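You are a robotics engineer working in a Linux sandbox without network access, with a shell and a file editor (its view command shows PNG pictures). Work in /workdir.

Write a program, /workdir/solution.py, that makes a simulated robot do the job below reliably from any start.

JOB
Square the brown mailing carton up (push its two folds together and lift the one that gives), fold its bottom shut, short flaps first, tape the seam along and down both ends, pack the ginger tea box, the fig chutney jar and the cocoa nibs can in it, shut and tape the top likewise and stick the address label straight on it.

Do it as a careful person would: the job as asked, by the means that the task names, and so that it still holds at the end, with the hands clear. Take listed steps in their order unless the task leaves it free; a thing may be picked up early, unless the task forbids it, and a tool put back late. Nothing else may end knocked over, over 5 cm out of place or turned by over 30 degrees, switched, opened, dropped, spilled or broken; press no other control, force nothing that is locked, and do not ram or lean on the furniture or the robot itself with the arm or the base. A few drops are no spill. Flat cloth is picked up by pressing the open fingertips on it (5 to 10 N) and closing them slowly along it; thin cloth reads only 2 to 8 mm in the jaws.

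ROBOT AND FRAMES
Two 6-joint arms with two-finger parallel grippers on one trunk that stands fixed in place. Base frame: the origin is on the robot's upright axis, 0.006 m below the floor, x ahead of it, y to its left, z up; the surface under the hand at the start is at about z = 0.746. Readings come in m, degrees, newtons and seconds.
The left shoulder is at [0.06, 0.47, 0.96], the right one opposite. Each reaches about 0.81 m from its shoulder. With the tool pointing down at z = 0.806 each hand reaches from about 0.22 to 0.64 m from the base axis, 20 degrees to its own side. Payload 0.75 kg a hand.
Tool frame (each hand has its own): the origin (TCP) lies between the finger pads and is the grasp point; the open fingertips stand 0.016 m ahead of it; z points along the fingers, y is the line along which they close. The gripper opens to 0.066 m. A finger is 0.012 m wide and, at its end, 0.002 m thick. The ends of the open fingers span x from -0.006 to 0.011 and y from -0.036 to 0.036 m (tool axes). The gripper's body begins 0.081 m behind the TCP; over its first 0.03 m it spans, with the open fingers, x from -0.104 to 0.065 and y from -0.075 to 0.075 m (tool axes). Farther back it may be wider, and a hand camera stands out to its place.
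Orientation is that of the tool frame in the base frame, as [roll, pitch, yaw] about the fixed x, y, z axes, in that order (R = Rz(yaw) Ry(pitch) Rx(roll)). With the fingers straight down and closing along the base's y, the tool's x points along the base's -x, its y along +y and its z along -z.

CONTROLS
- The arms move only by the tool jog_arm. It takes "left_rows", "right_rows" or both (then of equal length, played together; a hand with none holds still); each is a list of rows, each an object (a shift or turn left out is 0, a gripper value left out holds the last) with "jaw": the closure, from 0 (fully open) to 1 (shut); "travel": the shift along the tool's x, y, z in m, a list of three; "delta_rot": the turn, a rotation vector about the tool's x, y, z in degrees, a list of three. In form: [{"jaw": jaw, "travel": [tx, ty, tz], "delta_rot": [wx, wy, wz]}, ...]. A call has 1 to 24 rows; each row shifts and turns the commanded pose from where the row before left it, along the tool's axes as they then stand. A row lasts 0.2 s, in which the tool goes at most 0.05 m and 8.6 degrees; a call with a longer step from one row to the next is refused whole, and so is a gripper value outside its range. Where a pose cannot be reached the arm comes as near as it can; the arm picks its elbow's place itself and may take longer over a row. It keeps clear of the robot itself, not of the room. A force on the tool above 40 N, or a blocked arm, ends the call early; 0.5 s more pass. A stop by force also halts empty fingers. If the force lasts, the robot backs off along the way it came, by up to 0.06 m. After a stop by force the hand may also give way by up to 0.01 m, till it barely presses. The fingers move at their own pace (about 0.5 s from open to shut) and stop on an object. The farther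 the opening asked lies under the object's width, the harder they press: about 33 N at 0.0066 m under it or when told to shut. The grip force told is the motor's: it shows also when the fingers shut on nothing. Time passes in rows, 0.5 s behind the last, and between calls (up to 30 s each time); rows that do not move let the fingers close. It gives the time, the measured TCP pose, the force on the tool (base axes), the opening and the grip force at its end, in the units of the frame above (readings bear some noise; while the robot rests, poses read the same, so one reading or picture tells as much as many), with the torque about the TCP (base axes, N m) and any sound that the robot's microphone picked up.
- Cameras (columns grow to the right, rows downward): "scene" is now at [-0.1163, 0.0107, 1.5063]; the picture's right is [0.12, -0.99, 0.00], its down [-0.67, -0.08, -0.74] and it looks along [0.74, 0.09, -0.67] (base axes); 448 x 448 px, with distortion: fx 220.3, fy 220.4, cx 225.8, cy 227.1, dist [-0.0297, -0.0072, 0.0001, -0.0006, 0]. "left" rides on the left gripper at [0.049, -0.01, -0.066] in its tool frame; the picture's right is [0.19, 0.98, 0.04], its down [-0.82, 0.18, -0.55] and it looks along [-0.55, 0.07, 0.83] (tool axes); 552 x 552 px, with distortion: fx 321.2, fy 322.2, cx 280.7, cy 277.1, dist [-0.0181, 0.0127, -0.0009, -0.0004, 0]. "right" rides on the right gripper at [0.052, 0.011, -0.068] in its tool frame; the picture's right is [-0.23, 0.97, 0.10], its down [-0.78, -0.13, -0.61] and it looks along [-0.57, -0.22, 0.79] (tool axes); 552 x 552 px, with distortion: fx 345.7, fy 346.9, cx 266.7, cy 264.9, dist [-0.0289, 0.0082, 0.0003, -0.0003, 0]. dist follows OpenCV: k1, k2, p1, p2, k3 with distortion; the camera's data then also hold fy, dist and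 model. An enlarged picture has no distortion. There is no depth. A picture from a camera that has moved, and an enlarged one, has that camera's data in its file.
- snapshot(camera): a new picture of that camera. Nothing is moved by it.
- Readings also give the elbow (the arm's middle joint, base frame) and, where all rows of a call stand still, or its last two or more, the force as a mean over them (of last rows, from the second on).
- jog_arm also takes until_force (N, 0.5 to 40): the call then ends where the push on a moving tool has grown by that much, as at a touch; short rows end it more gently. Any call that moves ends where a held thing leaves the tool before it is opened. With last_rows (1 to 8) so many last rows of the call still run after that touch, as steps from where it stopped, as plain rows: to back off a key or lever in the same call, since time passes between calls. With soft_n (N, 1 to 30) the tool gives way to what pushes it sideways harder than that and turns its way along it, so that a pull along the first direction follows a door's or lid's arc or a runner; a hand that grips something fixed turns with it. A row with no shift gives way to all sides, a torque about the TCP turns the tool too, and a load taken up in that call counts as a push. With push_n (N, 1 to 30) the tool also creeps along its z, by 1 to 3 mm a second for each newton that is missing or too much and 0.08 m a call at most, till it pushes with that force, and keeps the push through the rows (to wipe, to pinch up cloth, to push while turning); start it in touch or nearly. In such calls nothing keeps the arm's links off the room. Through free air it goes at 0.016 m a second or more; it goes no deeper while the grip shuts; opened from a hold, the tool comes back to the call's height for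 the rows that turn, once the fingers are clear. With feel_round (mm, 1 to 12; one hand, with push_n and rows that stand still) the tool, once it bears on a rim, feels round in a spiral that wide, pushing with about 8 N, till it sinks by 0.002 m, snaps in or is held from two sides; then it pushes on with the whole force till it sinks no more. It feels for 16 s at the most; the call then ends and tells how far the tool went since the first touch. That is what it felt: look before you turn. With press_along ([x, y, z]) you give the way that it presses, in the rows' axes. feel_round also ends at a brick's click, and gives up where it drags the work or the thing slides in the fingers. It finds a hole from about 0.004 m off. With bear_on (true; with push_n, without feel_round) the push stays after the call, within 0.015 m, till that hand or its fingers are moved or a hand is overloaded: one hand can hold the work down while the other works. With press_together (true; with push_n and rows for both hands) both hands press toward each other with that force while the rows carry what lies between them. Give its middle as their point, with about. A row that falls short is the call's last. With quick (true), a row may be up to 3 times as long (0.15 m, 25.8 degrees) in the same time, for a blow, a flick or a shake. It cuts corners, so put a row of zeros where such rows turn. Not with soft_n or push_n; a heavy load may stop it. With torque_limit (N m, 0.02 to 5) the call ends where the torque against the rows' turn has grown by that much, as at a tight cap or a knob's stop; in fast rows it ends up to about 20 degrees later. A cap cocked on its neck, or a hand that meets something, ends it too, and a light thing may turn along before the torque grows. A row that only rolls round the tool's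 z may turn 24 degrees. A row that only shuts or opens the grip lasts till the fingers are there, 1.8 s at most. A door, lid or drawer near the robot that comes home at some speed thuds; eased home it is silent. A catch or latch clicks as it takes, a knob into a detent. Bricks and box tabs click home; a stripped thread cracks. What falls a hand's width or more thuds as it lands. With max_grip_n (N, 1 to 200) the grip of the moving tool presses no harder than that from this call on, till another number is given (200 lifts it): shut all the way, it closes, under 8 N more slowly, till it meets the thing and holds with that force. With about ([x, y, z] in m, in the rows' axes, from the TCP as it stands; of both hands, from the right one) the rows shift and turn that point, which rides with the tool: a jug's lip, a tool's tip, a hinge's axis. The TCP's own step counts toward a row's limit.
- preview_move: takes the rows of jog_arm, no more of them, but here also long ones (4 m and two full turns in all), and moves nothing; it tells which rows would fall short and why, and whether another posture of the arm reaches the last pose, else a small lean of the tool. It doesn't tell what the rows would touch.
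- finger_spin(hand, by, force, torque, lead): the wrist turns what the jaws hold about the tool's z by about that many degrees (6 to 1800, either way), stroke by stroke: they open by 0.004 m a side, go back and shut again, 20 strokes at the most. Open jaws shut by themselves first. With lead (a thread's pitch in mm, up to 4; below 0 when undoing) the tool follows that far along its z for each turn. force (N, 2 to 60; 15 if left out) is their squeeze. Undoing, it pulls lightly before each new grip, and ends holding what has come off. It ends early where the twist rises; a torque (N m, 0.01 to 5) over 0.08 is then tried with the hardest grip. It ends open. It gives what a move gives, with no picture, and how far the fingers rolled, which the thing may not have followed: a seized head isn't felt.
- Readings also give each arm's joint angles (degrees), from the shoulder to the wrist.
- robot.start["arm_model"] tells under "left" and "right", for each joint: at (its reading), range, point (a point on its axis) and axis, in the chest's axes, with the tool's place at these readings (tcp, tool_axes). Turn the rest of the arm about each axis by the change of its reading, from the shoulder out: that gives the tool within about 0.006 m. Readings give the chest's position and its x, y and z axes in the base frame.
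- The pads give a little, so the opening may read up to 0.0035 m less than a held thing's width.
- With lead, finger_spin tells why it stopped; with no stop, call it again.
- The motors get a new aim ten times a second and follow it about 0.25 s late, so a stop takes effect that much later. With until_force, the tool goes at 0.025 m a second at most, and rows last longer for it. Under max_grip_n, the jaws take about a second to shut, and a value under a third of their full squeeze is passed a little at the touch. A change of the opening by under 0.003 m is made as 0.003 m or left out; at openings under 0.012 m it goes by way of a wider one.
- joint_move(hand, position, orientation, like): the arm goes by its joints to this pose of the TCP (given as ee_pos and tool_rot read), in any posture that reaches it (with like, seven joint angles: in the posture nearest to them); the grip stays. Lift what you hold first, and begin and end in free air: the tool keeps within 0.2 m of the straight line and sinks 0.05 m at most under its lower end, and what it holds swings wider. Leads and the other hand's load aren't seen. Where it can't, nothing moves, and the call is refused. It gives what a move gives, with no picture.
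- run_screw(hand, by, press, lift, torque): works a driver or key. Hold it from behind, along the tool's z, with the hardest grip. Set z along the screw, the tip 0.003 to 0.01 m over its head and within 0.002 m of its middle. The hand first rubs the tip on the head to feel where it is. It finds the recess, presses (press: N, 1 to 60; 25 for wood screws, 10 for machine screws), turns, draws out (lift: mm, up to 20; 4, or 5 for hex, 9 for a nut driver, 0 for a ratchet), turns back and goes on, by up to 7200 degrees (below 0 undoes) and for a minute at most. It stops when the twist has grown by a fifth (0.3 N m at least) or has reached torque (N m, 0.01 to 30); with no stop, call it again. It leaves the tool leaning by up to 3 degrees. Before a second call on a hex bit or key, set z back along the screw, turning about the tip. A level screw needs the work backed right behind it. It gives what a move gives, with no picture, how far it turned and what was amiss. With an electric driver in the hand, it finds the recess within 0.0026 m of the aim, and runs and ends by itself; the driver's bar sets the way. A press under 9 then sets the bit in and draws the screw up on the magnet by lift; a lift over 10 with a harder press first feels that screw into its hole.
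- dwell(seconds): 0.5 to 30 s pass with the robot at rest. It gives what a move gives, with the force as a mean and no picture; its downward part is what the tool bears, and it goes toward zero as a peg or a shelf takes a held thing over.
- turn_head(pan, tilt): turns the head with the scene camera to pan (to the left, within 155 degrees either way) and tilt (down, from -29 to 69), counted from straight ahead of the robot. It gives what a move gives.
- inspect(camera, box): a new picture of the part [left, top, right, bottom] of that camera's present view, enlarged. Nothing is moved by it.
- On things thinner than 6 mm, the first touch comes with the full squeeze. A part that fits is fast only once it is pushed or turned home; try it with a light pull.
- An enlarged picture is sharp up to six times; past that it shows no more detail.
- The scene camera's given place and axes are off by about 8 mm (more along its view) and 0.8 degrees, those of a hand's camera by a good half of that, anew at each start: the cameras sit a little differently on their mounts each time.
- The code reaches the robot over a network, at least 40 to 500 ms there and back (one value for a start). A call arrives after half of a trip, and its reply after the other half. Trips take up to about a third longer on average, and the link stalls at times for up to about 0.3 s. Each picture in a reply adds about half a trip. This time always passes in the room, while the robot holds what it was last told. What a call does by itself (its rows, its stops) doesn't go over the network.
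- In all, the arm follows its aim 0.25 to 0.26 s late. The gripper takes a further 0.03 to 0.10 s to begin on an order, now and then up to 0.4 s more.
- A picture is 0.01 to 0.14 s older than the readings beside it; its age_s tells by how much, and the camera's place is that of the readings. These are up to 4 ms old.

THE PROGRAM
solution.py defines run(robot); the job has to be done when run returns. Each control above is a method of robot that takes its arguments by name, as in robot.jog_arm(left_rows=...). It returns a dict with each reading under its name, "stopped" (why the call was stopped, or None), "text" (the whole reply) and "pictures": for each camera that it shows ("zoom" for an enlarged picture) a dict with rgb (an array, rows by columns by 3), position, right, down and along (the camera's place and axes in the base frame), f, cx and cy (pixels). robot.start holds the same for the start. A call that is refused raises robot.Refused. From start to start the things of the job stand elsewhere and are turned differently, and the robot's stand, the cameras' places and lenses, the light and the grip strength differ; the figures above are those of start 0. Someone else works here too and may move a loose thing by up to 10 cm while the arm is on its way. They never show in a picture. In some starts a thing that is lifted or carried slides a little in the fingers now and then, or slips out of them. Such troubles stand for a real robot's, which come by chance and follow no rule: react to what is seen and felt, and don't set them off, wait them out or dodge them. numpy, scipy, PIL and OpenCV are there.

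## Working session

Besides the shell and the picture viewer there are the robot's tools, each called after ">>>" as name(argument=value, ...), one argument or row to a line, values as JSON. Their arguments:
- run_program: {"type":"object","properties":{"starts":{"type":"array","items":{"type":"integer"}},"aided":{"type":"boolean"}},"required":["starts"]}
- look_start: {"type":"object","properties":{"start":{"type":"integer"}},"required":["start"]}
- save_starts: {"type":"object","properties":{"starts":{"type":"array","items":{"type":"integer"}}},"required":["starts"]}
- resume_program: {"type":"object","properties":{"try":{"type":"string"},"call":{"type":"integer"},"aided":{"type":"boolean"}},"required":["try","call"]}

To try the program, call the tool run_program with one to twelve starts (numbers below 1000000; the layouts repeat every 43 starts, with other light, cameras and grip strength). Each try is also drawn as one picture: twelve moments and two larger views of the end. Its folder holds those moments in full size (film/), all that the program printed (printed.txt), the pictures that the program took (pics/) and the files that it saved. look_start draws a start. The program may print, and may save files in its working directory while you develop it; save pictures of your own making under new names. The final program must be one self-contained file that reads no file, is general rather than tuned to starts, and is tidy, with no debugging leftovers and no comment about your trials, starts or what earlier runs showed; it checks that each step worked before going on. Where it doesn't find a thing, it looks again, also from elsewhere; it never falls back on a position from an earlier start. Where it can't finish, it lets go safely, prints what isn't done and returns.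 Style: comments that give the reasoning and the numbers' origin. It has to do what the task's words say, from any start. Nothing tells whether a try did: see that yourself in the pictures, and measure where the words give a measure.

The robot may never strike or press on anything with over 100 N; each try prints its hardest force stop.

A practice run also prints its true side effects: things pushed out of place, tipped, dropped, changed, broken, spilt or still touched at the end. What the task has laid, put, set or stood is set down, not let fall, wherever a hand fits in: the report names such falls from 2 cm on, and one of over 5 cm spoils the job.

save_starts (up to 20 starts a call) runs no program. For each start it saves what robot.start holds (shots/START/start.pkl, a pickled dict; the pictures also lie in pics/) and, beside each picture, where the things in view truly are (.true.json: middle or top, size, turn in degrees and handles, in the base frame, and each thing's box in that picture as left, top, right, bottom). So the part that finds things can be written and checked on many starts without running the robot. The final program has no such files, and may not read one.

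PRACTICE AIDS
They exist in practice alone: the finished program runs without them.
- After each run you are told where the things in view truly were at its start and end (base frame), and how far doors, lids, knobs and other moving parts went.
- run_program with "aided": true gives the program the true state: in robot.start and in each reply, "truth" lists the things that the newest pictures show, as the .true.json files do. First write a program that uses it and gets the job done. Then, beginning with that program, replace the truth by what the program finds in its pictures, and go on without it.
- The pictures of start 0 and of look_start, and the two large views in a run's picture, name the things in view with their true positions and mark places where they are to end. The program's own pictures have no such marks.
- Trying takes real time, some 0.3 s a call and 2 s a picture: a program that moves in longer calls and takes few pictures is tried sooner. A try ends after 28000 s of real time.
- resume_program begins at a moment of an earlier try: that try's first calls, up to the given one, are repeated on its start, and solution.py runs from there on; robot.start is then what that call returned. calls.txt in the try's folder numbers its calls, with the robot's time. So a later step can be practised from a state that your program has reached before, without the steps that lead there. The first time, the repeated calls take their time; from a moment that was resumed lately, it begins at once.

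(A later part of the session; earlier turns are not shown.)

```bash
cd /workdir && cat src/5_calibration.py src/6_scene.py src/7_ways.py
```

```text
# ------------------------------------------------------------------------------- calibration

# The hands truly lie up to 6 degrees from their readings, some 2 cm at the fingertips, and the
# carton's folds are 7 mm thick. So all three cameras look at the table, patches of its grain
# are matched between their pictures, and one fit gives what makes the pictures agree:
# the table's height, how the scene camera sits, and for each arm its joints' zero errors, how
# it stands on its foot and how its camera sits. These are their likely sizes, in mm and degrees.
SPREAD = np.r_[10, 5, 5, 7, .5, .5, .5, np.tile(np.r_[.6, .6, .6, 2.5, 1.5, 2, 3, 3, 3, .3, .3, .3,
                                                      3, 3, 5, .4, .4, .4], 2)]
GROUND = np.stack(np.meshgrid(np.arange(.1, .85, .001), np.arange(-.9, .45, .001), indexing='ij'), -1)
PATCH = 22


def grain(view, surface):
    """The picture laid onto the surface, with only its fine pattern left, and where it is valid."""
    pixels = view.project(surface).astype(np.float32)
    flat = cv2.remap(view.rgb, pixels, None, cv2.INTER_LINEAR)
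    # The robot is dark; and a surface seen from afar or at a slant has no grain left.
    rays = surface - view.camera.p
    sharp = np.einsum('ijk,ijk->ij', rays, rays) < .003 * view.focal * -rays[..., 2]
    valid = cv2.erode(np.float32(sharp & (flat[..., 0] > 70)), np.ones((9, 9)))

    def mean(image, width):
        return (cv2.GaussianBlur(image * valid, (0, 0), width)
                / (cv2.GaussianBlur(valid, (0, 0), width) + 1e-4))

    light = np.log(cv2.cvtColor(flat, cv2.COLOR_RGB2GRAY) + np.float32(10))
    pattern = mean(light, 1) - mean(light, 4)
    return pattern / (np.sqrt(mean(pattern ** 2, 6)) + .003) * valid, valid


def shift_between(first, second, row, column, reach):
    """By how many cells a patch of the first pattern lies off in the second; None if unclear."""
    def around(image, half):
        return image[row - half:row + half + 1, column - half:column + half + 1]

    like = cv2.matchTemplate(around(second, PATCH + reach), around(first, PATCH), cv2.TM_CCOEFF_NORMED)
    _, best, _, (j, i) = cv2.minMaxLoc(like)
    if best < .5 or min(i, j) == 0 or max(i, j) == 2 * reach:
        return None
    (a, b, c), (d, _, e), (f, g, h) = like[i - 1:i + 2, j - 1:j + 2]
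    mixed = (c + f - a - h) / 4
    curve = np.array([[2 * best - b - g, mixed], [mixed, 2 * best - d - e]])
    rival = cv2.circle(like, (j, i), 4, 0, -1).max()
    # Straight grain fixes one direction only, and the carton's flutes repeat.
    if np.linalg.eigvalsh(curve)[0] < .004 or rival > best - .05:
        return None
    return vec(i, j) - reach + np.linalg.solve(curve, vec(g - b, e - d) / 2)


def match_grain(views, surface, reach, dice):
    """Pairs of sightings of one spot: the views' numbers, and the spot as each of them places it."""
    patterns, valid = zip(*(grain(view, surface) for view in views))
    covered = np.array([cv2.blur(mask, (2 * PATCH, 2 * PATCH)) > .8 for mask in valid])
    pairs, spots = [], []
    edge = PATCH + reach + 2
    for row, column in itertools.product(*(range(edge, size - edge, 18) for size in surface.shape[:2])):
        seen = dice.permutation(np.flatnonzero(covered[:, row, column]))
        for a, b in [*zip(seen, seen[1:]), *zip(seen, seen[2:])]:
            if norm(views[a].camera.p - views[b].camera.p) > .01:
                shift = shift_between(patterns[a], patterns[b], row, column, reach)
                if shift is not None:
                    pairs.append((a, b))
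                    spots.append(surface[row, column] + [ZERO, (*shift / 1000, 0)])
    return np.array(pairs), np.array(spots)


def calibrate(shots, arms, table, relief, dice):
    """Corrects the arms from shots (view, arm or None, joint readings) of the table with `relief`
    lying on it. Gives the table's height, how the scene camera sits, and the outline of the part
    of the table that several pictures have shown to be there."""
    told = [view.camera for view, _, _ in shots]

    def slip(errors):
        return Pose(errors[:3] / 1000, twist(errors[3:]))

    def cameras(errors):
        for arm, (offset, foot, seat) in zip(arms, errors[7:].reshape(2, 3, 6)):
            arm.offset, arm.shoulder, arm.seat = offset, arm.told @ slip(foot), slip(seat)
        return [arm.camera(camera, read) if arm else camera @ slip(errors[1:7])
                for camera, (_, arm, read) in zip(told, shots)]

    def paired(errors):
        places, axes = zip(*((camera.p, camera.R) for camera in cameras(errors)))
        return np.array(places)[pairs] - Z * errors[0] / 1000, np.array(axes)[pairs]

    def misses(errors):
        """How far apart (mm) the two rays of each pair meet the surface."""
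        places, axes = paired(errors)
        ways = np.einsum('...ij,...j', axes, rays)
        hits = places + ways * (spots - places)[..., 2:] / ways[..., 2:]
        return 1000 * (hits[:, 0, :2] - hits[:, 1, :2])

    errors, views = np.zeros(len(SPREAD)), [view for view, _, _ in shots]
    for reach, loose, tight in ((45, 30, 2), (25, 10, 1), (5, 1.5, .5)):
        for view, camera in zip(views, cameras(errors)):
            view.camera = camera.shifted(-Z * errors[0] / 1000)
        pairs, spots = match_grain(views, np.dstack([GROUND, relief + table]), reach, dice)
        if len(pairs) < 100:
            raise Trouble('the table shows too little pattern to calibrate the arms')
        places, axes = paired(errors)
        rays = np.einsum('...ji,...j', axes, spots - places)
        # However many patches a picture has, they share its errors and count as 25 at most.
        share = np.sqrt(np.minimum(1, 25 / np.bincount(pairs.ravel())[pairs].min(1)))
        for tolerance in np.geomspace(loose, tight, 10):
            miss = misses(errors)
            weight = (share / tolerance / (1 + (miss ** 2).sum(1) / tolerance ** 2))[:, None]
            slopes = np.array([((misses(errors + step) - miss) / .01 * weight).ravel()
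                               for step in .01 * np.eye(len(errors))])
            errors = errors - np.linalg.solve(slopes @ slopes.T + np.diag(SPREAD ** -2),
                                              slopes @ (miss * weight).ravel() + errors / SPREAD ** 2)
    agree = norm(misses(errors), axis=1) < 1
    counts = np.bincount(pairs[agree].ravel(), minlength=len(shots))
    for arm in arms:
        if sum(count > 30 for count, shot in zip(counts, shots) if shot[1] is arm) < 5:
            raise Trouble(f'the pictures of the {arm.side} hand do not agree with each other')
    seen, times = np.unique(spots[agree, 0, :2], axis=0, return_counts=True)
    return table + errors[0] / 1000, slip(errors[1:7]), cv2.convexHull(np.float32(seen[times > 1]))
# ---------------------------------------------------------------------------- finding things

# Postures in which each hand's camera looks at the middle of the table from 0.2 to 0.3 m, with
# all joints as different as can be, so that their errors can be told apart.
LOOKOUTS = {
    'left': [(-57, 7, 101, 32, 52, 117), (-70, 1, 145, 93, 48, -5), (-61, 8, 112, -37, 36, -45),
             (-35, -20, 144, -68, 30, -71), (-56, 6, 123, -148, -24, -148),
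             (2, 6, 137, 120, -72, -153), (-34, 7, 104, 143, -52, 63)],
    'right': [(-22, 7, 134, 59, 81, 11), (-1, 2, 116, 11, 58, -134), (-31, -12, 143, -122, -35, -96),
              (40, 8, 98, -154, -64, -80), (55, -3, 145, -117, 34, -4),
              (40, -20, 143, -18, 53, 81), (49, 7, 107, 148, -80, 137)]}
# High up and to the side, where an arm hides nothing from the scene camera.
PARKS = {'left': (.3, .47, 1.06), 'right': (.25, -.65, 1.08)}
# An outline that is really there lies on edges for at least this share of its length.
SURE = .66


class Scene:
    """What is where on the table, as the cameras show it."""

    def __init__(self, rig):
        self.rig = rig
        self.table, self.seat, self.top = .742, Pose(), None     # until they are calibrated
        self.whole = None
        self.carton = self.gun = self.feeder = self.leaflet = None
        self.goods = []
        # Until the things are found, keep above anything as tall as the goods, and out of the
        # far middle of the table, where a leaflet stands up.
        self.unknown = [block(Pose(), (.1, -1.2, .5), (1.3, .8, .83)),
                        block(Pose(), (.55, -.7, .7), (1, .12, 1.02))]

    def blocks(self, *but):
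        things = [self.carton, self.gun, self.feeder, self.leaflet, *self.goods]
        return self.unknown or [part for thing in things if thing not in but for part in thing.blocks()]

    def travel(self, arm, posture, width=None, but=()):
        top = block(Pose(), (0, -1.5, 0), (1.5, 1.5, self.table))
        self.rig.travel(arm, posture, [top, *BODY, *self.blocks(*but)], width)

    def park(self, arm):
        self.travel(arm, arm.solve([Pose(PARKS[arm.side], tool(0, 0))], 1)[0][0])

    def zoom(self, points):
        """The part of the scene camera's view that holds the points, enlarged six times at most."""
        pixels = self.whole.project(np.reshape(points, (-1, 3)))
        size = len(self.whole.rgb)
        half = np.clip(np.ptp(pixels, axis=0).max() / 2 + 7, size / 12, size / 2)
        middle = np.clip((pixels.min(0) + pixels.max(0)) / 2, half, size - half)
        box = np.rint([*middle - half, *middle + half]).astype(int).tolist()
        view = View(self.rig.call('inspect', camera='scene', box=box)['pictures']['zoom'])
        view.camera = view.camera @ self.seat
        for arm in self.rig.arms:
            middles, radii = arm.balls(arm.read + arm.offset, load=NOTHING)
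            view.hide(BODY, middles[0], radii)
        return view

    def hand_view(self, arm):
        view = View(self.rig.call('inspect', camera=arm.side, box=[16, 16, 536, 536])['pictures']['zoom'])
        view.camera = arm.camera(view.camera, arm.read)
        middles, radii = arm.balls(arm.read + arm.offset, load=NOTHING)
        view.hide((), middles[0], radii)
        return view

    def thirds(self):
        """The table within the arms' reach, in three overlapping parts: frame and picture of each."""
        frames = [Pose((.44, y, self.table)) for y in (.12, -.22, -.58)]
        return [(frame, self.zoom(frame @ lattice((-.24, .26), (-.23, .23), (0,)))) for frame in frames]

    def tour(self):
        """A shot from each lookout."""
        shots = []
        for arm in self.rig.arms:
            for posture in LOOKOUTS[arm.side]:
                self.travel(arm, vec(*posture))
                shots.append((self.hand_view(arm), arm, arm.read))
            self.park(arm)
        return shots

    def outline(self, thing, frame, reach, turned):
        yaw = {'yaw': turned} if thing.turned else {}
        return Outline(thing.model, frame, x=reach, y=reach, **yaw, **thing.sizes)

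    def look(self, thing, frame, reach=.02, turned=8, arm=None):
        """How a thing is seen near `frame`, by the scene camera or by that of an arm."""
        outline = self.outline(thing, frame, reach, turned)
        return outline.fit([self.hand_view(arm) if arm else self.zoom(outline.extent)])

    def search(self, thing, parts):
        """Looks closely at the likeliest place in each part of the table, till the thing is there."""
        guesses = [self.outline(thing, Pose((*frame.p[:2], thing.pose.p[2]), thing.pose.R), .26,
                                thing.turned).fit([view]) for frame, view in parts]
        for guess in sorted(guesses, key=lambda guess: -guess.quality)[:3]:
            seen = self.look(thing, guess.pose)
            if seen.quality > SURE:
                thing.seen = seen
                return True
        return False

    def find(self, thing, arm=None):
        """Looks for a thing where it should be, and failing that, round about."""
        seen = self.look(thing, thing.pose, arm=arm)
        if seen.quality < SURE:
            seen = self.look(thing, self.look(thing, thing.pose, .13, 40).pose)
        if seen.quality < SURE:
            raise Trouble(f'the {thing.name} is not to be seen as it should be')
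        thing.seen = seen

    def on_table(self, points):
        """How far the outermost point lies within the part of the table that is known."""
        return min(cv2.pointPolygonTest(self.top, point[:2].tolist(), True) for point in points)

    def survey(self):
        """Calibrates cameras and arms, and finds the things."""
        for arm in self.rig.arms:
            self.rig.anchor(arm)
            self.park(arm)
        self.rig.call('turn_head', pan=-15, tilt=52)
        self.whole = View(self.rig.call('snapshot', camera='scene')['pictures']['scene'])
        parts = self.thirds()
        self.carton = Thing('carton', flat_carton, flat_room, standing(Z * self.table, -90), 50)
        self.search(self.carton, parts)
        x, y, _ = (self.carton.pose.inverse() @ np.dstack([GROUND, 0 * GROUND[..., 0]])).transpose(2, 0, 1)
        relief = ramp(x, (-END, WIDTH - END, WIDTH + END), (.0075, .0128, .0128), 0, 0) * (abs(y) < TUBE)
        shots = [(view, None, None) for _, view in parts] + self.tour()
        self.table, self.seat, self.top = calibrate(shots, self.rig.arms, self.table, relief, self.rig.dice)

        facing = standing(Z * self.table, -90)
        self.carton.seen.pose = facing
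        self.gun = Thing('tape gun', tape_gun, gun_room, facing.shifted(Z * GUN_HALF), 180)
        self.feeder = Thing('label feeder', feeder, feeder_room, facing, 80)
        self.leaflet = Thing('leaflet', leaflet, leaflet_room, Pose(facing.p), 30)
        self.goods = [
            Thing('ginger tea box', tea_box, goods_room, facing, 90,
                  length=(.075, .098), width=(.038, .052), height=(.052, .07)),
            Thing('cocoa nibs can', can, goods_room, facing, None, width=(.046, .062), height=(.062, .084)),
            Thing('fig chutney jar', jar, goods_room, facing, None, width=(.05, .054), height=(.064, .068))]
        parts = self.thirds()
        for thing in (self.carton, self.gun, self.feeder, self.leaflet, *self.goods):
            if not self.search(thing, parts):
                raise Trouble(f'the {thing.name} is nowhere to be seen')
        self.unknown = []
# ------------------------------------------------------------ the hands' poses for each step
# In the carton's frame unless said otherwise. A pair of poses or ways is [left, right].

OUTSIDE = END + CARD


def touching(point, R, part=TIP, push=ZERO):
    """The hand's pose with `part` of it at `point`."""
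    return Pose(point - R @ part, R, np.asarray(push, float))


def above(pose, height):
    return pose.shifted(Z * height)


def squeezing(gap, force, lift=0):
    """Both hands at the folds of the flat carton. The left fold has the long wall under it and is
    held down by steep fingers; the right one, with the short wall under it, is the one that gives."""
    return [touching((-END - gap, 0, .005), tool(0, 25), TOE, (force, 0, -3)),
            touching((END + WIDTH + gap, 0, .0087 + lift), tool(180, 46), TOE, (-force, 0, 0 if lift else -3))]


def raising(angle):
    """Both hands with the short walls raised to `angle`. The right one pushes along its wall.
    The left one leans back, out of the way of the wall that comes up over it."""
    along, force = vec(cos(angle), 0, sin(angle)), ramp(angle, (10, 30, 102, 120), (8, 4, 4, 0))
    tilt = ramp(angle, (45, 85), (25, 53))
    # Past 125 degrees the right hand only sinks, and the carton slides under it.
    fold = vec(END + WIDTH * max(0, cos(125) - cos(angle)), 0, CARD) + WIDTH * along
    return [touching((-END, 0, .012 * sin(tilt)), tool(0, tilt), TOE, (force * max(.3, cos(angle)), 0, -2)),
            touching(fold, tool(180, ramp(angle, (15, 50, 70), (46, 30, 20))), TOE, -force * along)]


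def opening():
    """The main poses of each hand in squaring up; the left one's last two take it away."""
    left, right = zip(squeezing(.01, 0), *map(raising, (10, 45, 70, 102.5)))
    return [[above(left[0], .08), *left, left[-1].shifted((-.03, 0, .02)), left[-1].shifted((-.06, 0, .12))],
            [above(right[0], .08), *right, raising(134)[1]]]


def rolling(start, end, angle, tilt, least):
    """Pairs of poses that carry the carton between the hands, as in a lathe, and roll it by `angle`
    (90 either way) about the x axis of the frames `start` and `end`. The shut right fingertips are
    only a pivot. The open left ones turn it, swinging through a quarter from `least` on a cone,
    which keeps the wrist high."""
    def pair(axis, share, gap=0):
        roll = least + 45 + angle * (share - .5)
        return axis @ [touching(-side * (OUTSIDE + gap) * X, R, TOE, side * X * (0 if gap else 6))
                       for side, R in ((1, turn('x', roll) @ tool(0, tilt)), (-1, tool(180, 50)))]

    # The flaps' corners swing 0.147 m out from the carton's middle.
    high = [Pose((*axis.p[:2], max(start.p[2], end.p[2]) + .062), axis.R) for axis in (start, end)]
    shares = np.linspace(0, 1, 7)
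    return [pair(above(start, .09), 0, .03), pair(start, 0, .02), pair(start, 0),
            *map(pair, high[0].toward(high[1], shares), shares),
            pair(end, 1), pair(end, 1, .02), pair(above(end, .09), 1, .03)]


def rolls(start, end, angle):
    return [rolling(start, end, angle, tilt, least) for tilt, least in ((62, -45), (75, -45), (75, -70), (75, -20))]


# Where the axis of each roll passes through the carton, before and after it: from lying onto
# its top flaps, from there onto its side again, and on onto its bottom.
HIGH_AXIS, FAR_AXIS = Pose((0, 0, SIDE + .042)), Pose((0, .04, TUBE))
STAND_UP, LAY_DOWN = (HIGH_AXIS, FAR_AXIS, -90), (FAR_AXIS, HIGH_AXIS, 90)
SET_UPRIGHT = Pose((0, .018, SIDE + .002)), Pose((0, 0, WALL / 2 + .021)), 90
ON_ITS_SIDE = Pose((0, -.025, 0))

# While folding, the left hand leans in from the left with its jaws one above the other, and the
# right one comes from above with its jaws along x; the bulky sides point away from the robot.
FOLDER, WEDGE = tool(0, 48, -90), tool(90, 0)


def on_flap(crease, inward, angle, radii, off):
    """A point `off` outside a flap that is folded by `angle`, and the flap's outward normal."""
    normal = Z * sin(angle) - inward * cos(angle)
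    return crease + (Z * cos(angle) + inward * sin(angle)) * ramp(angle, (0, 45, 90), radii) + normal * off, normal


def short_flap(rim, side, angle, gap=0):
    """One fingertip of the open left (-1) or right (1) hand on the short flap of its side."""
    y, radii, R = (.02, (.05, .046, .04), FOLDER) if side < 0 else (.038, (.06, .062, .066), WEDGE)
    point, normal = on_flap((side * END, y, rim), -side * X, angle, radii, CARD + gap)
    return touching(point, R, TIP - Y * WIDE / 2, -normal * (0 if gap else 1.8))


def wedging(rim, depth, push=ZERO):
    """The open right hand with one fingertip at the edge of each folded short flap."""
    return touching((0, .038, rim - depth), WEDGE, push=push)


def long_flap(rim, side, angle, gap=0, force=3):
    """Shut fingertips on a long flap: the left ones on the near flap (-1), the right on the far."""
    R = FOLDER if side < 0 else turn('y', 25) @ WEDGE
    point, normal = on_flap((-.05 if side < 0 else 0, side * SIDE, rim + CARD), -side * Y, angle,
                            (.057, .055, .048), CARD + gap + ramp(angle, (0, 25), (.006, 0)))
    corner = min(normal @ R @ vec(x, y, 0) for x in (-.006, .006) for y in (-.002, .002))
    return touching(point - normal * corner, R, push=-normal * (0 if gap else force))


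def sweeping(flap, rim, side, start=0, count=19):
    """From above, down behind a flap that stands at the angle `start`, and over with it."""
    behind = flap(rim, side, start, .014)
    return [above(behind, .04), behind, *[flap(rim, side, angle) for angle in np.linspace(start, 90, count)]]


def holding(point, start, force, angles):
    """Ways for the left hand to come down on a point of the carton's top."""
    return [[touching(point + start, tool(*hand), HEEL), touching(point, tool(*hand), HEEL, -Z * force)]
            for hand in angles]


def straddling(rim):
    """An open fingertip on each long flap, leaning away from the tape gun."""
    return holding(vec(-.06, 0, rim + 2 * CARD), Z * .09, 12, ((0, 60), (-15, 60), (0, 48), (-25, 55), (15, 60)))


def cornering(rim):
    """Shut fingertips on the far left corner, beside the tape gun's path."""
    return holding(vec(-.09, .062, rim + 2 * CARD), (-.015, 0, .04), 10, ((-34, 70, -50), (-28, 70, -48)))


def gun_grasp(lean):
    """The hand on the gun's handle, in the gun's frame, leaning back from the roll of tape."""
    return Pose(HANDLE, tool(0, lean))


# The lifted gun sags in the fingers till its handle meets the hand, at this lean.
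SAG = 33.5
GUN_BALLS = np.array([(x, HANDLE[1], -.004, .022) for x in (-.14, -.11, -.08)] + [
    (*ROLL + .025 * heading(angle), .034) for angle in range(0, 360, 60)] + [(.11, -.03, 0, .03), (*ROLLER, .028)])


def carried(balls, grasp):
    return np.column_stack([grasp.inverse() @ balls[:, :3], balls[:, 3]])


def taping(rim, grasp):
    """The gun's three runs: up the right end and onto the top; along the seam and down the left
    end; and the cut. Each entry gives the roller's x and height over the top, the handle's slope
    (90 is upright, less leans ahead) and the push along x and z."""
    wall, top = OUTSIDE + ROLLER_RADIUS, ROLLER_RADIUS
    runs = ([(wall + .04, .03, 74, 0, 0), (wall + .025, -.055, 80, 0, 0), (wall - .005, -.055, 80, -3, 0),
             (wall - .008, -.005, 80, -4, 2), (wall - .003, .003, 80, -1, 2), (OUTSIDE, top, 80, 0, -3),
             (.035, top, 80, 0, -4)],
            [(-.08, top, 75, 0, -4), (-OUTSIDE, top, 55, 0, -4), (-wall + .003, .008, 45, 0, -4),
             (-wall, 0, 40, 3, -3), (-wall, -.055, 40, 3, -3)],
            [(-wall - .004, -.058, 58, 3, -3), (-wall - .04, -.055, 58, 0, 0), (-wall - .04, .05, 70, 0, 0)])
    return [[touching((x, 0, rim + 2 * CARD + z), turn('y', slope) @ turn('x', 90) @ grasp.R,
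                      grasp.inverse() @ ROLLER, (along, 0, up)) for x, z, slope, along, up in run] for run in runs]


# How far the fingertips reach over the label's edge.
LABEL_GRIP = .014


def peeling(edge, spin):
    """In the feeder's frame: to the label's free edge, and away with it."""
    return [touching((0, edge + y, FEEDER_TOP + z), tool(90, 70, spin))
            for y, z in ((-.015, .05), (-.012, .002), (LABEL_GRIP, 0), (-.01, .015), (-.045, .065))]


def labelling(spin):
    top = UPRIGHT + 2 * CARD
    return [touching((x, -.03, top + z), tool(0, tilt, spin))
            for x, z, tilt in ((-.03, .09, 75), (-.043, .004, 68), (-.09, .02, 68))]


# Where each article stands in the carton (x, y, yaw), the hand's tilt and how far off the middle
# it grips. The hand is as wide as the carton, so it enters slantwise; this keeps it about 7 mm
# from the flaps and the goods. The lowest article is where the right flap dips in.
PACKING = {'ginger tea box': (.026, .021, 86, 25, .012), 'cocoa nibs can': (-.04, .022, 125, 18, 0),
           'fig chutney jar': (-.029, -.041, -104, 22, 0)}


def goods_grasps(thing, tilts, along=0):
    """In the article's frame: the jaws across its width, 12 mm under its top."""
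    return [Pose(Z * (thing.seen.height - .012) + heading(yaw) * along, tool(yaw, tilt))
            for tilt in tilts for yaw in range(0, 360, 180 if thing.turned else 30)]


def packing_grasps(thing):
    *_, tilt, along = PACKING[thing.name]
    return goods_grasps(thing, [tilt], along)


def descents(place, grasps):
    return [place @ [above(grasp, .1), grasp] for grasp in grasps]


def packing(name, grasp):
    """Past the flaps' edges in the middle of the opening, and then aside and down to its place."""
    x, y, yaw, *_ = PACKING[name]
    return [standing((x * share, y * share, z), yaw) @ grasp
            for share, z in ((.3, .205), (.3, .16), (1, .115), (1, 2 * CARD))]
```

```bash
cd /workdir && cat src/8_plan.py src/9_job.py; cat tools/last.sh tools/mont.py tools/lab.py
```

```text
# -------------------------------------------------------------------- choosing where to work

def points_in(blocks):
    return np.vstack([pose @ lattice(*[np.linspace(-h, h, 2 + int(h / .017)) for h in half])
                      for pose, half in blocks])


def gap_to(blocks, balls):
    return (distance_to(blocks, balls[:, :3]) - balls[:, 3]).min(initial=1)


def in_way(thing, balls):
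    return gap_to(thing.blocks(), balls) < .008


def apart(a, b):
    """How far two places are from each other; a turn counts like the way of the carton's end."""
    return norm(a.p - b.p) + END * np.radians(abs(wrapped(a.yaw - b.yaw)))


def best_spot(scene, spots, cost, foot, shapes, needs, enough):
    """The spot for the carton with the most room and reach to spare, less its cost.

    Given in the spot's frame, the points `foot` have to be on the table and the blocks `shapes`
    have to be free; each of `needs` is an arm, the ways of which it has to manage one, its jaws'
    width and its load. Loose things in the way only count against a spot, as they can be moved.
    Gives the pose, its margin, and the balls that carton and arms take up near the table.
    """
    loose = {scene.gun: .014, **{good: .0015 for good in scene.goods}}
    fixed, body = scene.blocks(scene.carton, *loose), points_in(shapes)
    best = SimpleNamespace(score=-1, margin=-1)
    for spot in sorted(spots, key=cost):
        least, points = max(best.score + cost(spot), -.002), spot @ body
        if least >= enough:
            break
        margin = min(enough, scene.on_table(spot @ foot) + .01, distance_to(fixed, points).min() + .01,
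                     distance_to(BODY, points[body[:, 2] > .02]).min(initial=1))
        balls = [np.column_stack([points, np.zeros(len(points))])]
        for arm, ways, width, load in needs:
            if margin > least:
                choice = arm.choose(spot @ ways, BODY + fixed, enough=enough, width=width, load=load)
                margin = min(margin, choice.margin)
                middles, radii = arm.balls(choice.path, width, load)
                balls += [np.column_stack([posture, radii]) for posture in middles]
        if margin > least:
            balls = np.vstack(balls)
            balls = balls[balls[:, 2] - balls[:, 3] < scene.table + .11]
            score = margin - cost(spot) - sum(bother for thing, bother in loose.items() if in_way(thing, balls))
            if score > best.score:
                best = SimpleNamespace(pose=spot, score=score, margin=margin, balls=balls)
    if best.margin < -.002:
        raise Trouble('there is no spot with room enough to work on the carton')
    return best


def rolling_needs(arms, start, roll, end):
    variants = rolls(start @ roll[0], end @ roll[1], roll[2])
    return [(arm, [[pair[k] for pair in pairs] for pairs in variants], width, NOTHING)
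            for k, (arm, width) in enumerate(zip(arms, (WIDE, 0)))]


def working_spot(scene):
    """Where the standing carton is folded, taped, turned over, packed and labelled. The tape gun
    leaves the least choice: it needs the seam some 0.17 m to the left of the right shoulder."""
    left, right = arms = scene.rig.arms
    grasp, needs = gun_grasp(SAG), []
    for rim in (BOTTOM_UP, UPRIGHT):
        needs += [(right, [sum(taping(rim, grasp), [])], .022, carried(GUN_BALLS, grasp)),
                  (left, cornering(rim), 0, NOTHING), (left, straddling(rim), WIDE, NOTHING)]
        needs += [(arm, [sweeping(short_flap, rim, side, count=3) + sweeping(long_flap, rim, side, count=3)],
                   WIDE, NOTHING) for arm, side in zip(arms, (-1, 1))]
    needs += rolling_needs(arms, Pose(), LAY_DOWN, ON_ITS_SIDE) + rolling_needs(arms, ON_ITS_SIDE, SET_UPRIGHT, Pose())
    needs += [(right, [packing(good.name, packing_grasps(good)[0])], WIDE, NOTHING) for good in scene.goods]
    spots = [standing((x, y, scene.table), yaw) for x, y, yaw in
             lattice(np.arange(.32, .47, .015), np.arange(-.32, -.1, .015), range(-96, -60, 4))]
    return best_spot(scene, spots, lambda spot: 0, lattice((-END, END), (-SIDE, SIDE), (0,)),
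                     [block(Pose(), (-END, -SIDE - .02, 0), (END, TUBE - .015, .18))], needs, AMPLE)


def dragging():
    """For each hand, ways to press on the flat carton near its fold."""
    return [[[above(pose, .09), pose] for pose in (touching((x, 0, z), tool(yaw, tilt), HEEL, -6 * Z)
                                                   for yaw, tilt in angles)]
            for x, z, angles in ((.03 - END, .008, ((0, 20), (20, 35))), (.17, .012, ((90, 0), (180, 0), (0, 0))))]


def flat_spot(scene, turns, shapes, needs):
    """The best spot among those to which the flat carton can slide straight, with one of `turns`."""
    here, flat = scene.carton.pose, flat_room(None)
    fixed, body = scene.feeder.blocks() + scene.leaflet.blocks(), points_in(flat)

    def swept(spot):
        return np.vstack([pose @ body for pose in here.toward(spot, (0, .33, .66, 1))])

    def cost(spot):
        return 0 if spot is here else .005 + .03 * apart(spot, here)

    least = min(.006, distance_to(fixed, here @ body).min() - .001)
    spots = [standing(here.p + (x, y, 0), here.yaw + yaw)
             for x, y, yaw in lattice(np.arange(-.12, .1, .015), np.arange(-.09, .22, .015), turns)]
    spots = [here] + [spot for spot in spots if distance_to(fixed, swept(spot)).min() > least]
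    best = best_spot(scene, spots, cost, lattice((-END, END + .05), (-WALL / 2, WALL / 2), (0,)), flat + shapes, needs, .013)
    best.balls = np.vstack([best.balls, np.pad(swept(best.pose), ((0, 0), (0, 1)))])
    return best


def opening_spot(scene):
    """Where the flat carton can be squared up, and then be taken between the hands."""
    arms = scene.rig.arms
    needs = [(arm, [way], WIDE, NOTHING) for arm, way in zip(arms, opening())]
    needs += [(arm, [way[:4] for way in ways], *bulk)
              for arm, ways, *bulk in rolling_needs(arms, Pose(X * .015), STAND_UP, Pose())]
    return flat_spot(scene, np.arange(-104, -75, 7) - scene.carton.pose.yaw,
                     [block(Pose(), (-END - .06, -TUBE, .05), (END + WIDTH, TUBE, WIDTH))], needs)


def places_for(scene, good, keep_clear, carton):
    """Free places for an article, outside the balls `keep_clear`. Those come first from which the
    right hand can pack it while the carton takes up the blocks `carton`."""
    right, others = scene.rig.right, scene.blocks(good)
    radius = norm(good.blocks()[0][1][:2]) if good.turned else good.seen.width / 2
    ranked = []
    for point in lattice(np.arange(.24, .66, .02), np.arange(-.6, .4, .02), (scene.table,)):
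        column = point + np.outer((0, .03, .06), Z)
        place = standing(point, atan2(*(point - right.shoulder.p)[1::-1]))
        if (scene.on_table([point]) > .03 and distance_to(BODY + others, column).min() > radius + .02
                and gap_to(good.blocks(place), keep_clear) > .02):
            far = norm(point - right.shoulder.p)
            margin = -1 if far > .72 else right.choose(descents(place, packing_grasps(good)), width=WIDE, load=NOTHING,
                                                       blocks=BODY + carton + scene.blocks(good, scene.carton)).margin
            ranked.append((.001 * far - np.clip(margin, .003, .015), place))
    ranked.sort(key=lambda entry: entry[0])
    return [place @ standing(ZERO, yaw) for _, place in ranked for yaw in range(0, 360, 180 if good.turned else 60)]
# ----------------------------------------------------------------------------------- the job

class Job:
    """The steps, each with its check."""

    def __init__(self, robot):
        self.rig = Rig(robot)
        self.scene = Scene(self.rig)
        self.left, self.right = self.rig.arms
        self.work = self.gun_home = self.grasp = self.lean = None

    def enter(self, arm, ways, width=None, touched=()):
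        """Chooses one of the ways, which may touch the things `touched`, and goes to its start."""
        choice = arm.choose(ways, BODY + self.scene.blocks(*touched), width=width)
        if choice.margin < -.004:
            raise Trouble(f'the {arm.side} hand has no room or no reach for its way')
        self.scene.travel(arm, choice.path[0], width)
        return choice.way

    def enter_carton(self, arm, ways, width=None):
        return self.enter(arm, self.scene.carton.pose @ ways, width, [self.scene.carton])

    def hover(self, arm, thing, grasps):
        """Goes over a thing and has another look, as someone may have moved it meanwhile.
        Gives the grasp that it has chosen."""
        for _ in range(4):
            planned = thing.pose
            way = self.enter(arm, descents(planned, grasps), WIDE, [thing])
            self.scene.find(thing, arm)
            if apart(planned, thing.pose) < .02:
                return planned.inverse() @ way[-1]
        raise Trouble(f'the {thing.name} does not stay in one place')

    def pick(self, arm, good, grasps):
        grasp = self.hover(arm, good, grasps)
        hand = good.pose @ grasp
        self.rig.go(arm, above(hand, .04), hand, step=.012)
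        self.rig.jaws(arm, 0, 12)
        if abs(arm.width - good.seen.width) > .009:
            raise Trouble(f'the jaws did not close on the {good.name}')
        half = good.blocks()[0][1]
        balls = np.array([(x, 0, z, half[1]) for x in (half[1] - half[0], half[0] - half[1]) for z in (.02, .04)])
        arm.hold(carried(balls, grasp), 1)
        self.rig.go(arm, above(hand, .1), step=.015)
        return grasp

    def release(self, arm, gap):
        self.rig.jaws(arm, arm.width + gap)
        arm.hold()

    def bring(self, good, places):
        """Sets an article down at the first of `places` that a hand can take it to."""
        blocks, plans = BODY + self.scene.blocks(good), []
        for arm in self.rig.arms:
            for tilt in (0, 18, 32):
                grasps = goods_grasps(good, [tilt])
                pick = arm.choose(descents(good.pose, grasps), blocks, width=WIDE)
                if pick.margin > 0:
                    ways = [descents(place, grasps[:1])[0] for place in places]
                    put = arm.choose(ways, blocks, enough=.008, width=WIDE)
                    plans.append((min(pick.margin, put.margin, .008) - 1e-5 * ways.index(put.way), arm, grasps))
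        if not plans:
            raise Trouble(f'no hand can take the {good.name}')
        _, arm, grasps = max(plans, key=lambda plan: plan[0])
        self.scene.park(self.rig.other(arm))
        grasp = self.pick(arm, good, grasps)
        put = arm.choose([descents(place, [grasp])[0] for place in places], blocks, enough=.008)
        self.scene.travel(arm, put.path[0], but=[good])
        hand = put.way[1]
        self.rig.go(arm, above(hand, .02), hand.shifted(ZERO, -2 * Z), step=.012)
        self.release(arm, .02)
        good.seen.pose = hand @ grasp.inverse()
        self.rig.go(arm, put.way[0])
        self.scene.find(good, arm)

    def clear(self, balls):
        """Moves the goods that are among the balls."""
        carton = [block(self.work.pose, (-END, -SIDE, 0), (END, SIDE, UPRIGHT + FLAP))]
        for good in sorted(self.scene.goods, key=lambda good: -good.pose.p[1]):
            if in_way(good, balls):
                self.bring(good, places_for(self.scene, good, balls, carton))

    def drag(self, goal, arms):
        here, ways = self.scene.carton.pose, {}
        for arm, options in zip(self.rig.arms, dragging()):
            if arm in arms:
                ways[arm] = here.inverse() @ self.enter_carton(arm, options, 0)[1]
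        self.rig.trace({arm: [here @ above(pose, .015), here @ pose] for arm, pose in ways.items()}, .012)
        pull = 3 * unit(goal.p - here.p) - 6 * Z
        self.rig.trace({arm: [(spot @ pose).shifted(ZERO, pull) for spot in here.toward(goal, (.1, .4, .7, 1))]
                        + [goal @ pose, goal @ above(pose, .09)] for arm, pose in ways.items()}, .012)

    def make_room(self):
        scene = self.scene
        self.work = working_spot(scene)
        for _ in range(4):
            spot = opening_spot(scene)
            self.clear(np.vstack([spot.balls, self.work.balls]))
            if spot.pose is scene.carton.pose:
                return
            self.drag(spot.pose, self.rig.arms)
            scene.carton.seen.pose = spot.pose
            scene.find(scene.carton)

    def lying(self, pose, near):
        return Thing('carton', lying_carton, lying_room, pose, 20, skew=(70, 105), near=(near, near))

    def standing(self, pose, rim, **folds):
        folds = folds or dict.fromkeys(('left', 'right', 'near', 'far'), (-15, 15))
        return Thing('carton', standing_carton, standing_room, pose, 20, rim=(rim, rim), skew=(82, 98), **folds)

    def square_up(self):
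        rig, scene = self.rig, self.scene
        ways = [self.enter_carton(arm, [way], WIDE) for arm, way in zip(rig.arms, opening())]
        frame = scene.carton.pose
        rig.both(frame @ [squeezing(.01, 0)], step=.01)
        rig.both(frame @ [squeezing(0, 8), squeezing(0, 8, .016)], step=.003)
        rig.both(frame @ [raising(angle) for angle in np.linspace(10, 102.5, 38)])
        rig.go(self.left, *ways[0][-2:])
        rig.go(self.right, *[frame @ raising(angle)[1] for angle in np.linspace(105, 134, 12)])
        rig.call('dwell', seconds=4)
        back = [frame @ raising(angle)[1].shifted(X * WIDTH * (cos(125) - cos(134))) for angle in range(125, 80, -5)]
        rig.go(self.right, *back, back[-1].shifted(frame.R @ (.05, 0, .06)))
        scene.carton = self.lying(frame @ Pose(X * .015), -TUBE)
        scene.find(scene.carton)

    def roll(self, roll, result):
        """Takes the carton between the hands, rolls it over and sets it down as the Thing `result`."""
        rig, scene = self.rig, self.scene
        before, after, angle = roll
        seen = scene.carton.seen
        lean = X * cos(seen.skew) * (before.p[2] if scene.carton.model is lying_carton else before.p[1])
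        variants = rolls(seen.pose @ before.shifted(lean), result.pose @ after, angle)
        left = self.enter(self.left, [[pair[0] for pair in pairs] for pairs in variants], WIDE, [scene.carton])
        right = self.enter(self.right, [[pair[1] for pair in variants[0]]], 0, [scene.carton])
        pairs = list(zip(left, right))
        rig.both(pairs[1:2])
        rig.both(pairs[2:3], step=.005)
        rig.both(pairs[3:-3], step=.015)
        rig.both(pairs[-3:-1], step=.007)
        rig.both(pairs[-1:])
        scene.carton = result
        scene.find(result)

    def stand_up(self):
        self.roll(STAND_UP, self.standing(self.work.pose, BOTTOM_UP))

    def lay_down(self):
        self.roll(LAY_DOWN, self.lying(self.work.pose @ ON_ITS_SIDE, -WALL / 2))

    def set_upright(self):
        self.roll(SET_UPRIGHT, self.standing(self.work.pose, UPRIGHT))

    def fold(self):
        rig, scene, left, right = self.rig, self.scene, self.left, self.right
        seen = scene.carton.seen
        frame, rim = seen.pose, seen.rim
        shorts = [sweeping(short_flap, rim, -1, seen.left), sweeping(short_flap, rim, 1, seen.right)]
        near, far = sweeping(long_flap, rim, -1, seen.near), sweeping(long_flap, rim, 1, seen.far)
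        self.enter_carton(left, [shorts[0] + near], WIDE)
        self.enter_carton(right, [shorts[1] + far], WIDE)
        rig.both(zip(*frame @ shorts))
        rig.go(right, *frame @ [wedging(rim, -.001, (-2, 0, -1.5)), wedging(rim, .016, -2.5 * Z)], step=.004)
        off = short_flap(rim, -1, 60, .02)
        rig.go(left, *frame @ [short_flap(rim, -1, 80), off], step=.01)
        rig.go(left, *frame @ [off.shifted((-.04, 0, .06)), *near, long_flap(rim, -1, 90, force=12)], width=0)
        rig.jaws(right, .04)
        rig.go(right, frame @ wedging(rim, -.095))
        rig.go(right, *frame @ far, width=0)
        back = [[long_flap(rim, side, angle) for side in (-1, 1)] for angle in range(90, 29, -10)]
        rig.both(frame @ [*back, [above(back[-1][0], .05).shifted(-.08 * X), above(back[-1][1], .1).shifted(.1 * X)]])
        scene.carton = self.standing(frame, rim, near=(10, 90), far=(10, 90))
        scene.find(scene.carton)

    def gun_way(self, pose):
        """Up from the gun's place, turning about its nose while it sags."""
        nose = Pose((ROLLER[0], 0, -GUN_HALF))
        grasp = gun_grasp(self.lean)
        way = [pose @ Pose(nose @ Pose(R=turn('y', angle)) @ nose.inverse() @ grasp.p, grasp.R)
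               for angle in np.linspace(0, SAG - self.lean, 4)]
        return way + [above(way[-1], .06)]

    def take_gun(self):
        gun, right = self.scene.gun, self.right
        grasp = self.hover(right, gun, [gun_grasp(lean) for lean in (30, 15, 0)])
        self.gun_home = self.gun_home or gun.pose
        self.lean = atan2(grasp.R[0, 2], -grasp.R[2, 2])
        way = self.gun_way(gun.pose)
        self.rig.go(right, above(way[0], .04), way[0], step=.012)
        self.rig.jaws(right, 0)
        if not .017 < right.width < .027:
            raise Trouble('the jaws did not close on the tape gun')
        self.hold_gun(gun_grasp(SAG))
        self.rig.go(right, *way[1:], step=.012)

    def hold_gun(self, grasp):
        self.grasp = grasp
        self.right.hold(carried(GUN_BALLS, grasp), 3.4, grasp.inverse() @ ROLL, grasp.inverse() @ ROLLER)

    def start_tape(self):
        rig, scene, left, right = self.rig, self.scene, self.left, self.right
        frame, rim = scene.carton.pose, scene.carton.seen.rim
        rig.go(left, self.enter_carton(left, straddling(rim), WIDE)[1], step=.008)
        self.enter(right, [frame @ sum(taping(rim, self.grasp), [])], touched=[scene.carton, scene.gun])
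        runs = frame @ taping(rim, self.grasp)
        rig.go(right, *runs[0][:2], step=.012)
        rig.go(right, *runs[0][2:], step=.005)
        rig.go(left, above(left.aim, .04).shifted(frame.R @ (-.04, 0, 0)))
        rig.go(left, self.enter_carton(left, cornering(rim), 0)[1], step=.008)

    def end_tape(self):
        rig, scene, left, right = self.rig, self.scene, self.left, self.right
        frame, rim = scene.carton.pose, scene.carton.seen.rim
        runs = frame @ taping(rim, self.grasp)
        rig.go(right, *runs[1], step=.006)
        rig.go(right, *runs[2], step=.006)
        rig.go(right, right.aim.shifted(frame.R @ (.25, 0, 0)))
        rig.go(left, above(left.aim, .05))
        scene.carton = self.standing(frame, rim, near=(40, 92), far=(40, 92))

    def lay_gun(self):
        gun, right = self.scene.gun, self.right
        way = self.enter(right, [self.gun_way(self.gun_home)[::-1]], touched=[gun])
        self.rig.go(right, *way[1:-1], way[-1].shifted(ZERO, -4 * Z), step=.008)
        self.release(right, WIDE)
        gun.seen.pose = self.gun_home
        self.rig.go(right, above(way[-1], .1))
        self.scene.find(gun, right)
        self.scene.find(self.scene.carton)

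    def pack(self):
        rig, scene, right = self.rig, self.scene, self.right
        good = scene.goods[0]
        grasps = packing_grasps(good)
        if right.choose(descents(good.pose, grasps), BODY + scene.blocks(good), width=WIDE).margin < .002:
            self.bring(good, places_for(scene, good, NOTHING, scene.carton.blocks()))
        scene.park(self.left)
        grasp = self.pick(right, good, grasps)
        grasp = Pose(R=turn('z', -atan2(grasp.R[1, 2], grasp.R[0, 2]))) @ grasp
        way = self.enter(right, [scene.carton.pose @ packing(good.name, grasp)], touched=[good, scene.carton])
        rig.go(right, *way[1:-1], way[-1].shifted(ZERO, -2 * Z), step=.01)
        self.release(right, .008)
        rig.go(right, *way[-2::-1], step=.012)
        scene.goods.remove(good)
        scene.find(scene.carton)
#!/bin/bash
# montage of the last run's last N pictures: last.sh cols size [pattern] [N]
exec 2>/dev/null; cd /workdir; R=$(ls -d runs/* | tail -1); tools/mont.py /tmp/m.png ${1:-4} ${2:-448} $(ls $R/pics/*.png | grep -v '/000_' | grep -E "${3:-zoom|left|right}" | tail -${4:-99}); echo $R; date
#!/usr/bin/env python3
# usage: mont.py out cols size files...
import sys,os
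from PIL import Image,ImageDraw
out,cols,size=sys.argv[1],int(sys.argv[2]),int(sys.argv[3]); fs=sys.argv[4:]
rows=(len(fs)+cols-1)//cols
W=Image.new('RGB',(cols*size,rows*size))
for i,f in enumerate(fs):
    im=Image.open(f).convert('RGB'); s=size/max(im.size); im=im.resize((int(im.width*s),int(im.height*s)),Image.LANCZOS)
    d=ImageDraw.Draw(im); d.rectangle((0,0,110,12),fill=(0,0,0)); d.text((2,0),os.path.basename(f)[:-4],fill=(255,255,0))
    W.paste(im,((i%cols)*size,(i//cols)*size))
W.save(out)
import sys,time,pickle; sys.path.insert(0,'/workdir/tools'); import dry
globals().update({k:v for k,v in dry.load().items() if k[:2]!='__'})
ALL='16 2 43 44 89 90 91 92 93 51 9 96 97 55'.split()
def cal(st):
    z,p,R,off=pickle.load(open(f'/tmp/cal{st}.pkl','rb')); return z,Pose(p,R)
def zoom(D,fix,P,r):
    w=View(D['scene'],fix); u,v=w.project(P); h=w.focal*r/((P-w.camera.p)@w.camera.R[:,2]); return View(dry.synth(D,[u-h,v-h,u+h,v+h]),fix)
def sheet(ims,cols,size=None,out='/tmp/m.png'):
    ims=[cv2.resize(i,(size,size),interpolation=cv2.INTER_AREA) if size else i for i in ims]; ims+=[0*ims[0]]*(-len(ims)%cols)
    cv2.imwrite(out,np.vstack([np.hstack(ims[i:i+cols]) for i in range(0,len(ims),cols)])[...,::-1])
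def plane(view,F,half,n=448,tick=.02):
    a=np.linspace(-half,half,n); G=np.stack([*np.meshgrid(a,-a),np.zeros((n,n))],-1)
    im=cv2.remap(view.rgb,view.project(F@G).astype(np.float32),None,1)
    for x in np.arange(-20,21)*tick:
        for y in np.arange(-20,21)*tick: cv2.circle(im,(round((x+half)/2/half*(n-1)),round((half-y)/2/half*(n-1))),3 if x==y==0 else 1,(0,255,0),-1)
    return im
def why(a,way,blocks=None,other=None,**bulk):
    out=[]
    for bend in(1,-1):
        q,m=a.solve(way,bend); span=norm(a.links(q)[1]-a.shoulder.p,axis=1); mo=q-a.offset; tl=np.minimum(mo-JOINT_LOW,JOINT_HIGH-mo); i,j=np.unravel_index(tl.argmin(),tl.shape); c=a.clearance(q,BODY if blocks is None else blocks,other,**bulk)
        out.append((min(m,c.min()),f'bend{bend:+d} span {span.max():.3f}@{span.argmax()} joint{j+1} left {tl.min():.0f}@{i} q5 {np.abs(q[:,4]).min():.0f}@{np.abs(q[:,4]).argmin()} leap {np.abs(np.diff(q,axis=0)).max(initial=0):.0f} clear {c.min():.3f}@{c.argmin()}'))
    return max(out)[1]
```

>>> run_program(
  starts=[16],
  aided=true,
)

```text
start 16: the program ran to its end; ended at 309 s after 107 calls; force stops 0; side effects: none; picture: runs/053_start16/film.png
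truly, at the start (base frame, m): brown mailing carton middle [0.44, -0.133, 0.739], turned -101.0 degrees; ginger tea box middle [0.271, 0.129, 0.766], turned -34.0 degrees; brown mailing carton inside top [0.396, -0.124, 0.815], turned -101.0 degrees; fig chutney jar middle [0.41, 0.119, 0.77], turned -80.0 degrees; cocoa nibs can middle [0.339, 0.207, 0.77], turned -114.0 degrees; address label middle [0.537, 0.135, 0.812], turned -70.0 degrees; brown mailing carton front bottom flap middle [0.352, -0.116, 0.739], turned to 0.0 degrees (shut 90.0, open 0.0); brown mailing carton back bottom flap middle [0.324, -0.263, 0.748], turned to 0.0 degrees (shut 90.0, open 0.0); brown mailing carton back wall middle [0.412, -0.28, 0.748], turned to 178.0 degrees (shut 90.0, open 0.0); brown mailing carton left bottom flap middle [0.363, -0.082, 0.745], turned to 0.0 degrees (shut 90.0, open 0.0); brown mailing carton left wall middle [0.446, -0.098, 0.745], turned to 2.0 degrees (shut 90.0, open 0.0); brown mailing carton front top flap middle [0.527, -0.149, 0.739], turned to 0.0 degrees (shut 90.0, open 0.0); brown mailing carton back top flap middle [0.499, -0.296, 0.748], turned to 0.0 degrees (shut 90.0, open 0.0); brown mailing carton left top flap middle [0.53, -0.114, 0.745], turned to 0.0 degrees (shut 90.0, open 0.0); label feeder middle [0.561, 0.144, 0.774], turned -70.0 degrees; carton leaflet middle [0.695, -0.222, 0.87], turned -92.0 degrees
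truly, at the end (base frame, m): brown mailing carton middle [0.41, -0.098, 0.739], turned -81.0 degrees; ginger tea box middle [0.455, 0.241, 0.766], turned 60.0 degrees; brown mailing carton inside top [0.365, -0.105, 0.815], turned -81.0 degrees; fig chutney jar middle [0.234, 0.183, 0.77], turned 86.0 degrees; cocoa nibs can middle [0.339, 0.207, 0.77], turned -114.0 degrees; address label middle [0.537, 0.135, 0.812], turned -70.0 degrees; brown mailing carton left wall middle [0.404, -0.063, 0.745], turned to 2.0 degrees (shut 90.0, open 0.0); brown mailing carton left bottom flap middle [0.32, -0.076, 0.745], turned to 0.0 degrees (shut 90.0, open 0.0); brown mailing carton left top flap middle [0.488, -0.051, 0.745], turned to 0.1 degrees (shut 90.0, open 0.0); label feeder middle [0.561, 0.144, 0.774], turned -70.0 degrees; brown mailing carton back wall middle [0.432, -0.246, 0.748], turned to 178.0 degrees (shut 90.0, open 0.0); brown mailing carton back bottom flap middle [0.344, -0.26, 0.748], turned to 0.2 degrees (shut 90.0, open 0.0); brown mailing carton back top flap middle [0.52, -0.233, 0.748], turned to 0.2 degrees (shut 90.0, open 0.0); brown mailing carton front bottom flap middle [0.322, -0.111, 0.739], turned to 0.0 degrees (shut 90.0, open 0.0); brown mailing carton front top flap middle [0.497, -0.085, 0.739], turned to 0.0 degrees (shut 90.0, open 0.0); carton leaflet middle [0.695, -0.222, 0.87], turned -92.0 degrees
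truly, parts that move: brown mailing carton front bottom flap turns from 90 (shut) to 0 (open) degrees: 0 at the start, 0 to 0 on the way, 0 at the end; brown mailing carton back bottom flap turns from 90 (shut) to 0 (open) degrees: 0 at the start, 0 to 0.2 on the way, 0.2 at the end; brown mailing carton back wall turns from 90 (shut) to 0 (open) degrees: 178 at the start, 178 to 178 on the way, 178 at the end; brown mailing carton left bottom flap turns from 90 (shut) to 0 (open) degrees: 0 at the start, 0 to 0 on the way, 0 at the end; brown mailing carton left wall turns from 90 (shut) to 0 (open) degrees: 2 at the start, 2 to 2 on the way, 2 at the end; brown mailing carton front top flap turns from 90 (shut) to 0 (open) degrees: 0 at the start, 0 to 0 on the way, 0 at the end; brown mailing carton back top flap turns from 90 (shut) to 0 (open) degrees: 0 at the start, 0 to 0.2 on the way, 0.2 at the end; brown mailing carton left top flap turns from 90 (shut) to 0 (open) degrees: 0 at the start, 0 to 0.1 on the way, 0.1 at the end
.431 -0.573 -35) moved [ 1. -0.]  err [-0.  1.] -0 
  58 look label feeder q0.90 (0.564 0.143 -70) moved [-1. -1.]  err [ 2. -1.] 0 
  59 look leaflet q0.95 (0.606 -0.222 -2) moved [ 1. -1.]  err [ 3. -3.] 0 
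  60 look ginger tea box q0.90 (0.276 0.129 -34) moved [ 0. -0.] length=0.0852 width=0.0416 height=0.052 err [5. 0.] -0 [0.085, 0.042, 0.057]
  61 look cocoa nibs can q0.97 (0.343 0.207 -90) moved [-0. -0.] width=0.06 height=0.0656 err [ 4. -0.] 0 [0.058, 0.058, 0.067]
  62 look fig chutney jar q0.94 (0.412 0.118 -90) moved [1. 0.] width=0.0529 height=0.066 err [ 2. -1.] -0 [0.052, 0.052, 0.066]
== 1 make_room n=62 t=148
  63 enter left 0.007 #0 [-61.   9. 118.  13.  38. -37.]
  65 look ginger tea box(hand) q0.85 (0.278 0.127 -34) moved [ 1. -2.] length=0.0769 width=0.0421 height=0.0563 err [ 7. -2.] 0 [0.085, 0.042, 0.057]
  74 look ginger tea box(hand) q0.86 (0.461 0.245 61) moved [1. 5.] length=0.0758 width=0.0423 height=0.056 err [6. 4.] 1 [0.085, 0.042, 0.057]
  75 enter left 0.020 #2 [-44.  32.  75.   0.  72. -15.]
  77 look fig chutney jar(hand) q0.84 (0.413 0.119 -90) moved [1. 1.] width=0.053 height=0.0661 err [3. 0.] -0 [0.052, 0.052, 0.066]
  87 look fig chutney jar(hand) q0.81 (0.236 0.183 75) moved [-4.  3.] width=0.05 height=0.0663 err [2. 0.] -0 [0.052, 0.052, 0.066]
  87 enter left 0.018 #1 [-47.  50.  57. -26.  46.  48.]
  89 enter right 0.020 #0 [ 25.  18. 107.   0.  55.  35.]
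  93 look carton q0.88 (0.409 -0.101 -82) moved [-2.  2.] 
        true tilt 0 yaw -82.0 mid [ 0.418 -0.175  0.744] front [0.407, -0.101, 0.739] bbf=0 btf=0 bw=178 fbf=0 ftf=0 lbf=0 ltf=0 lw=2
== 2 square_up n=93 t=268
  93 enter left 0.008 #0 [-48.  35.  85. -22.  40.  49.]
  94 enter right 0.016 #0 [  -8.   30.  106. -132.  -68.   46.]
  105 look carton q0.43 (0.404 -0.101 -80) moved [-7. 15.] skew=95.1 near=-0.126
        true tilt 0 yaw -81.0 mid [ 0.421 -0.172  0.744] front [0.41, -0.098, 0.739] bbf=0 btf=0 bw=178 fbf=0 ftf=0 lbf=0 ltf=0 lw=2
  106 look carton q0.52 (0.289 -0.119 -81) moved [-122.   -3.] skew=93.6 near=-0.126
        true tilt 0 yaw -81.0 mid [ 0.421 -0.172  0.744] front [0.41, -0.098, 0.739] bbf=0 btf=0 bw=178 fbf=0 ftf=0 lbf=0 ltf=0 lw=2
  107 look carton q0.55 (0.290 -0.122 -80) moved [ 1. -3.] skew=95.3 near=-0.126
        true tilt 0 yaw -81.0 mid [ 0.421 -0.172  0.744] front [0.41, -0.098, 0.739] bbf=0 btf=0 bw=178 fbf=0 ftf=0 lbf=0 ltf=0 lw=2
TROUBLE the carton is not to be seen as it should be [('square_up', 1508), ('find', 1012)]
```

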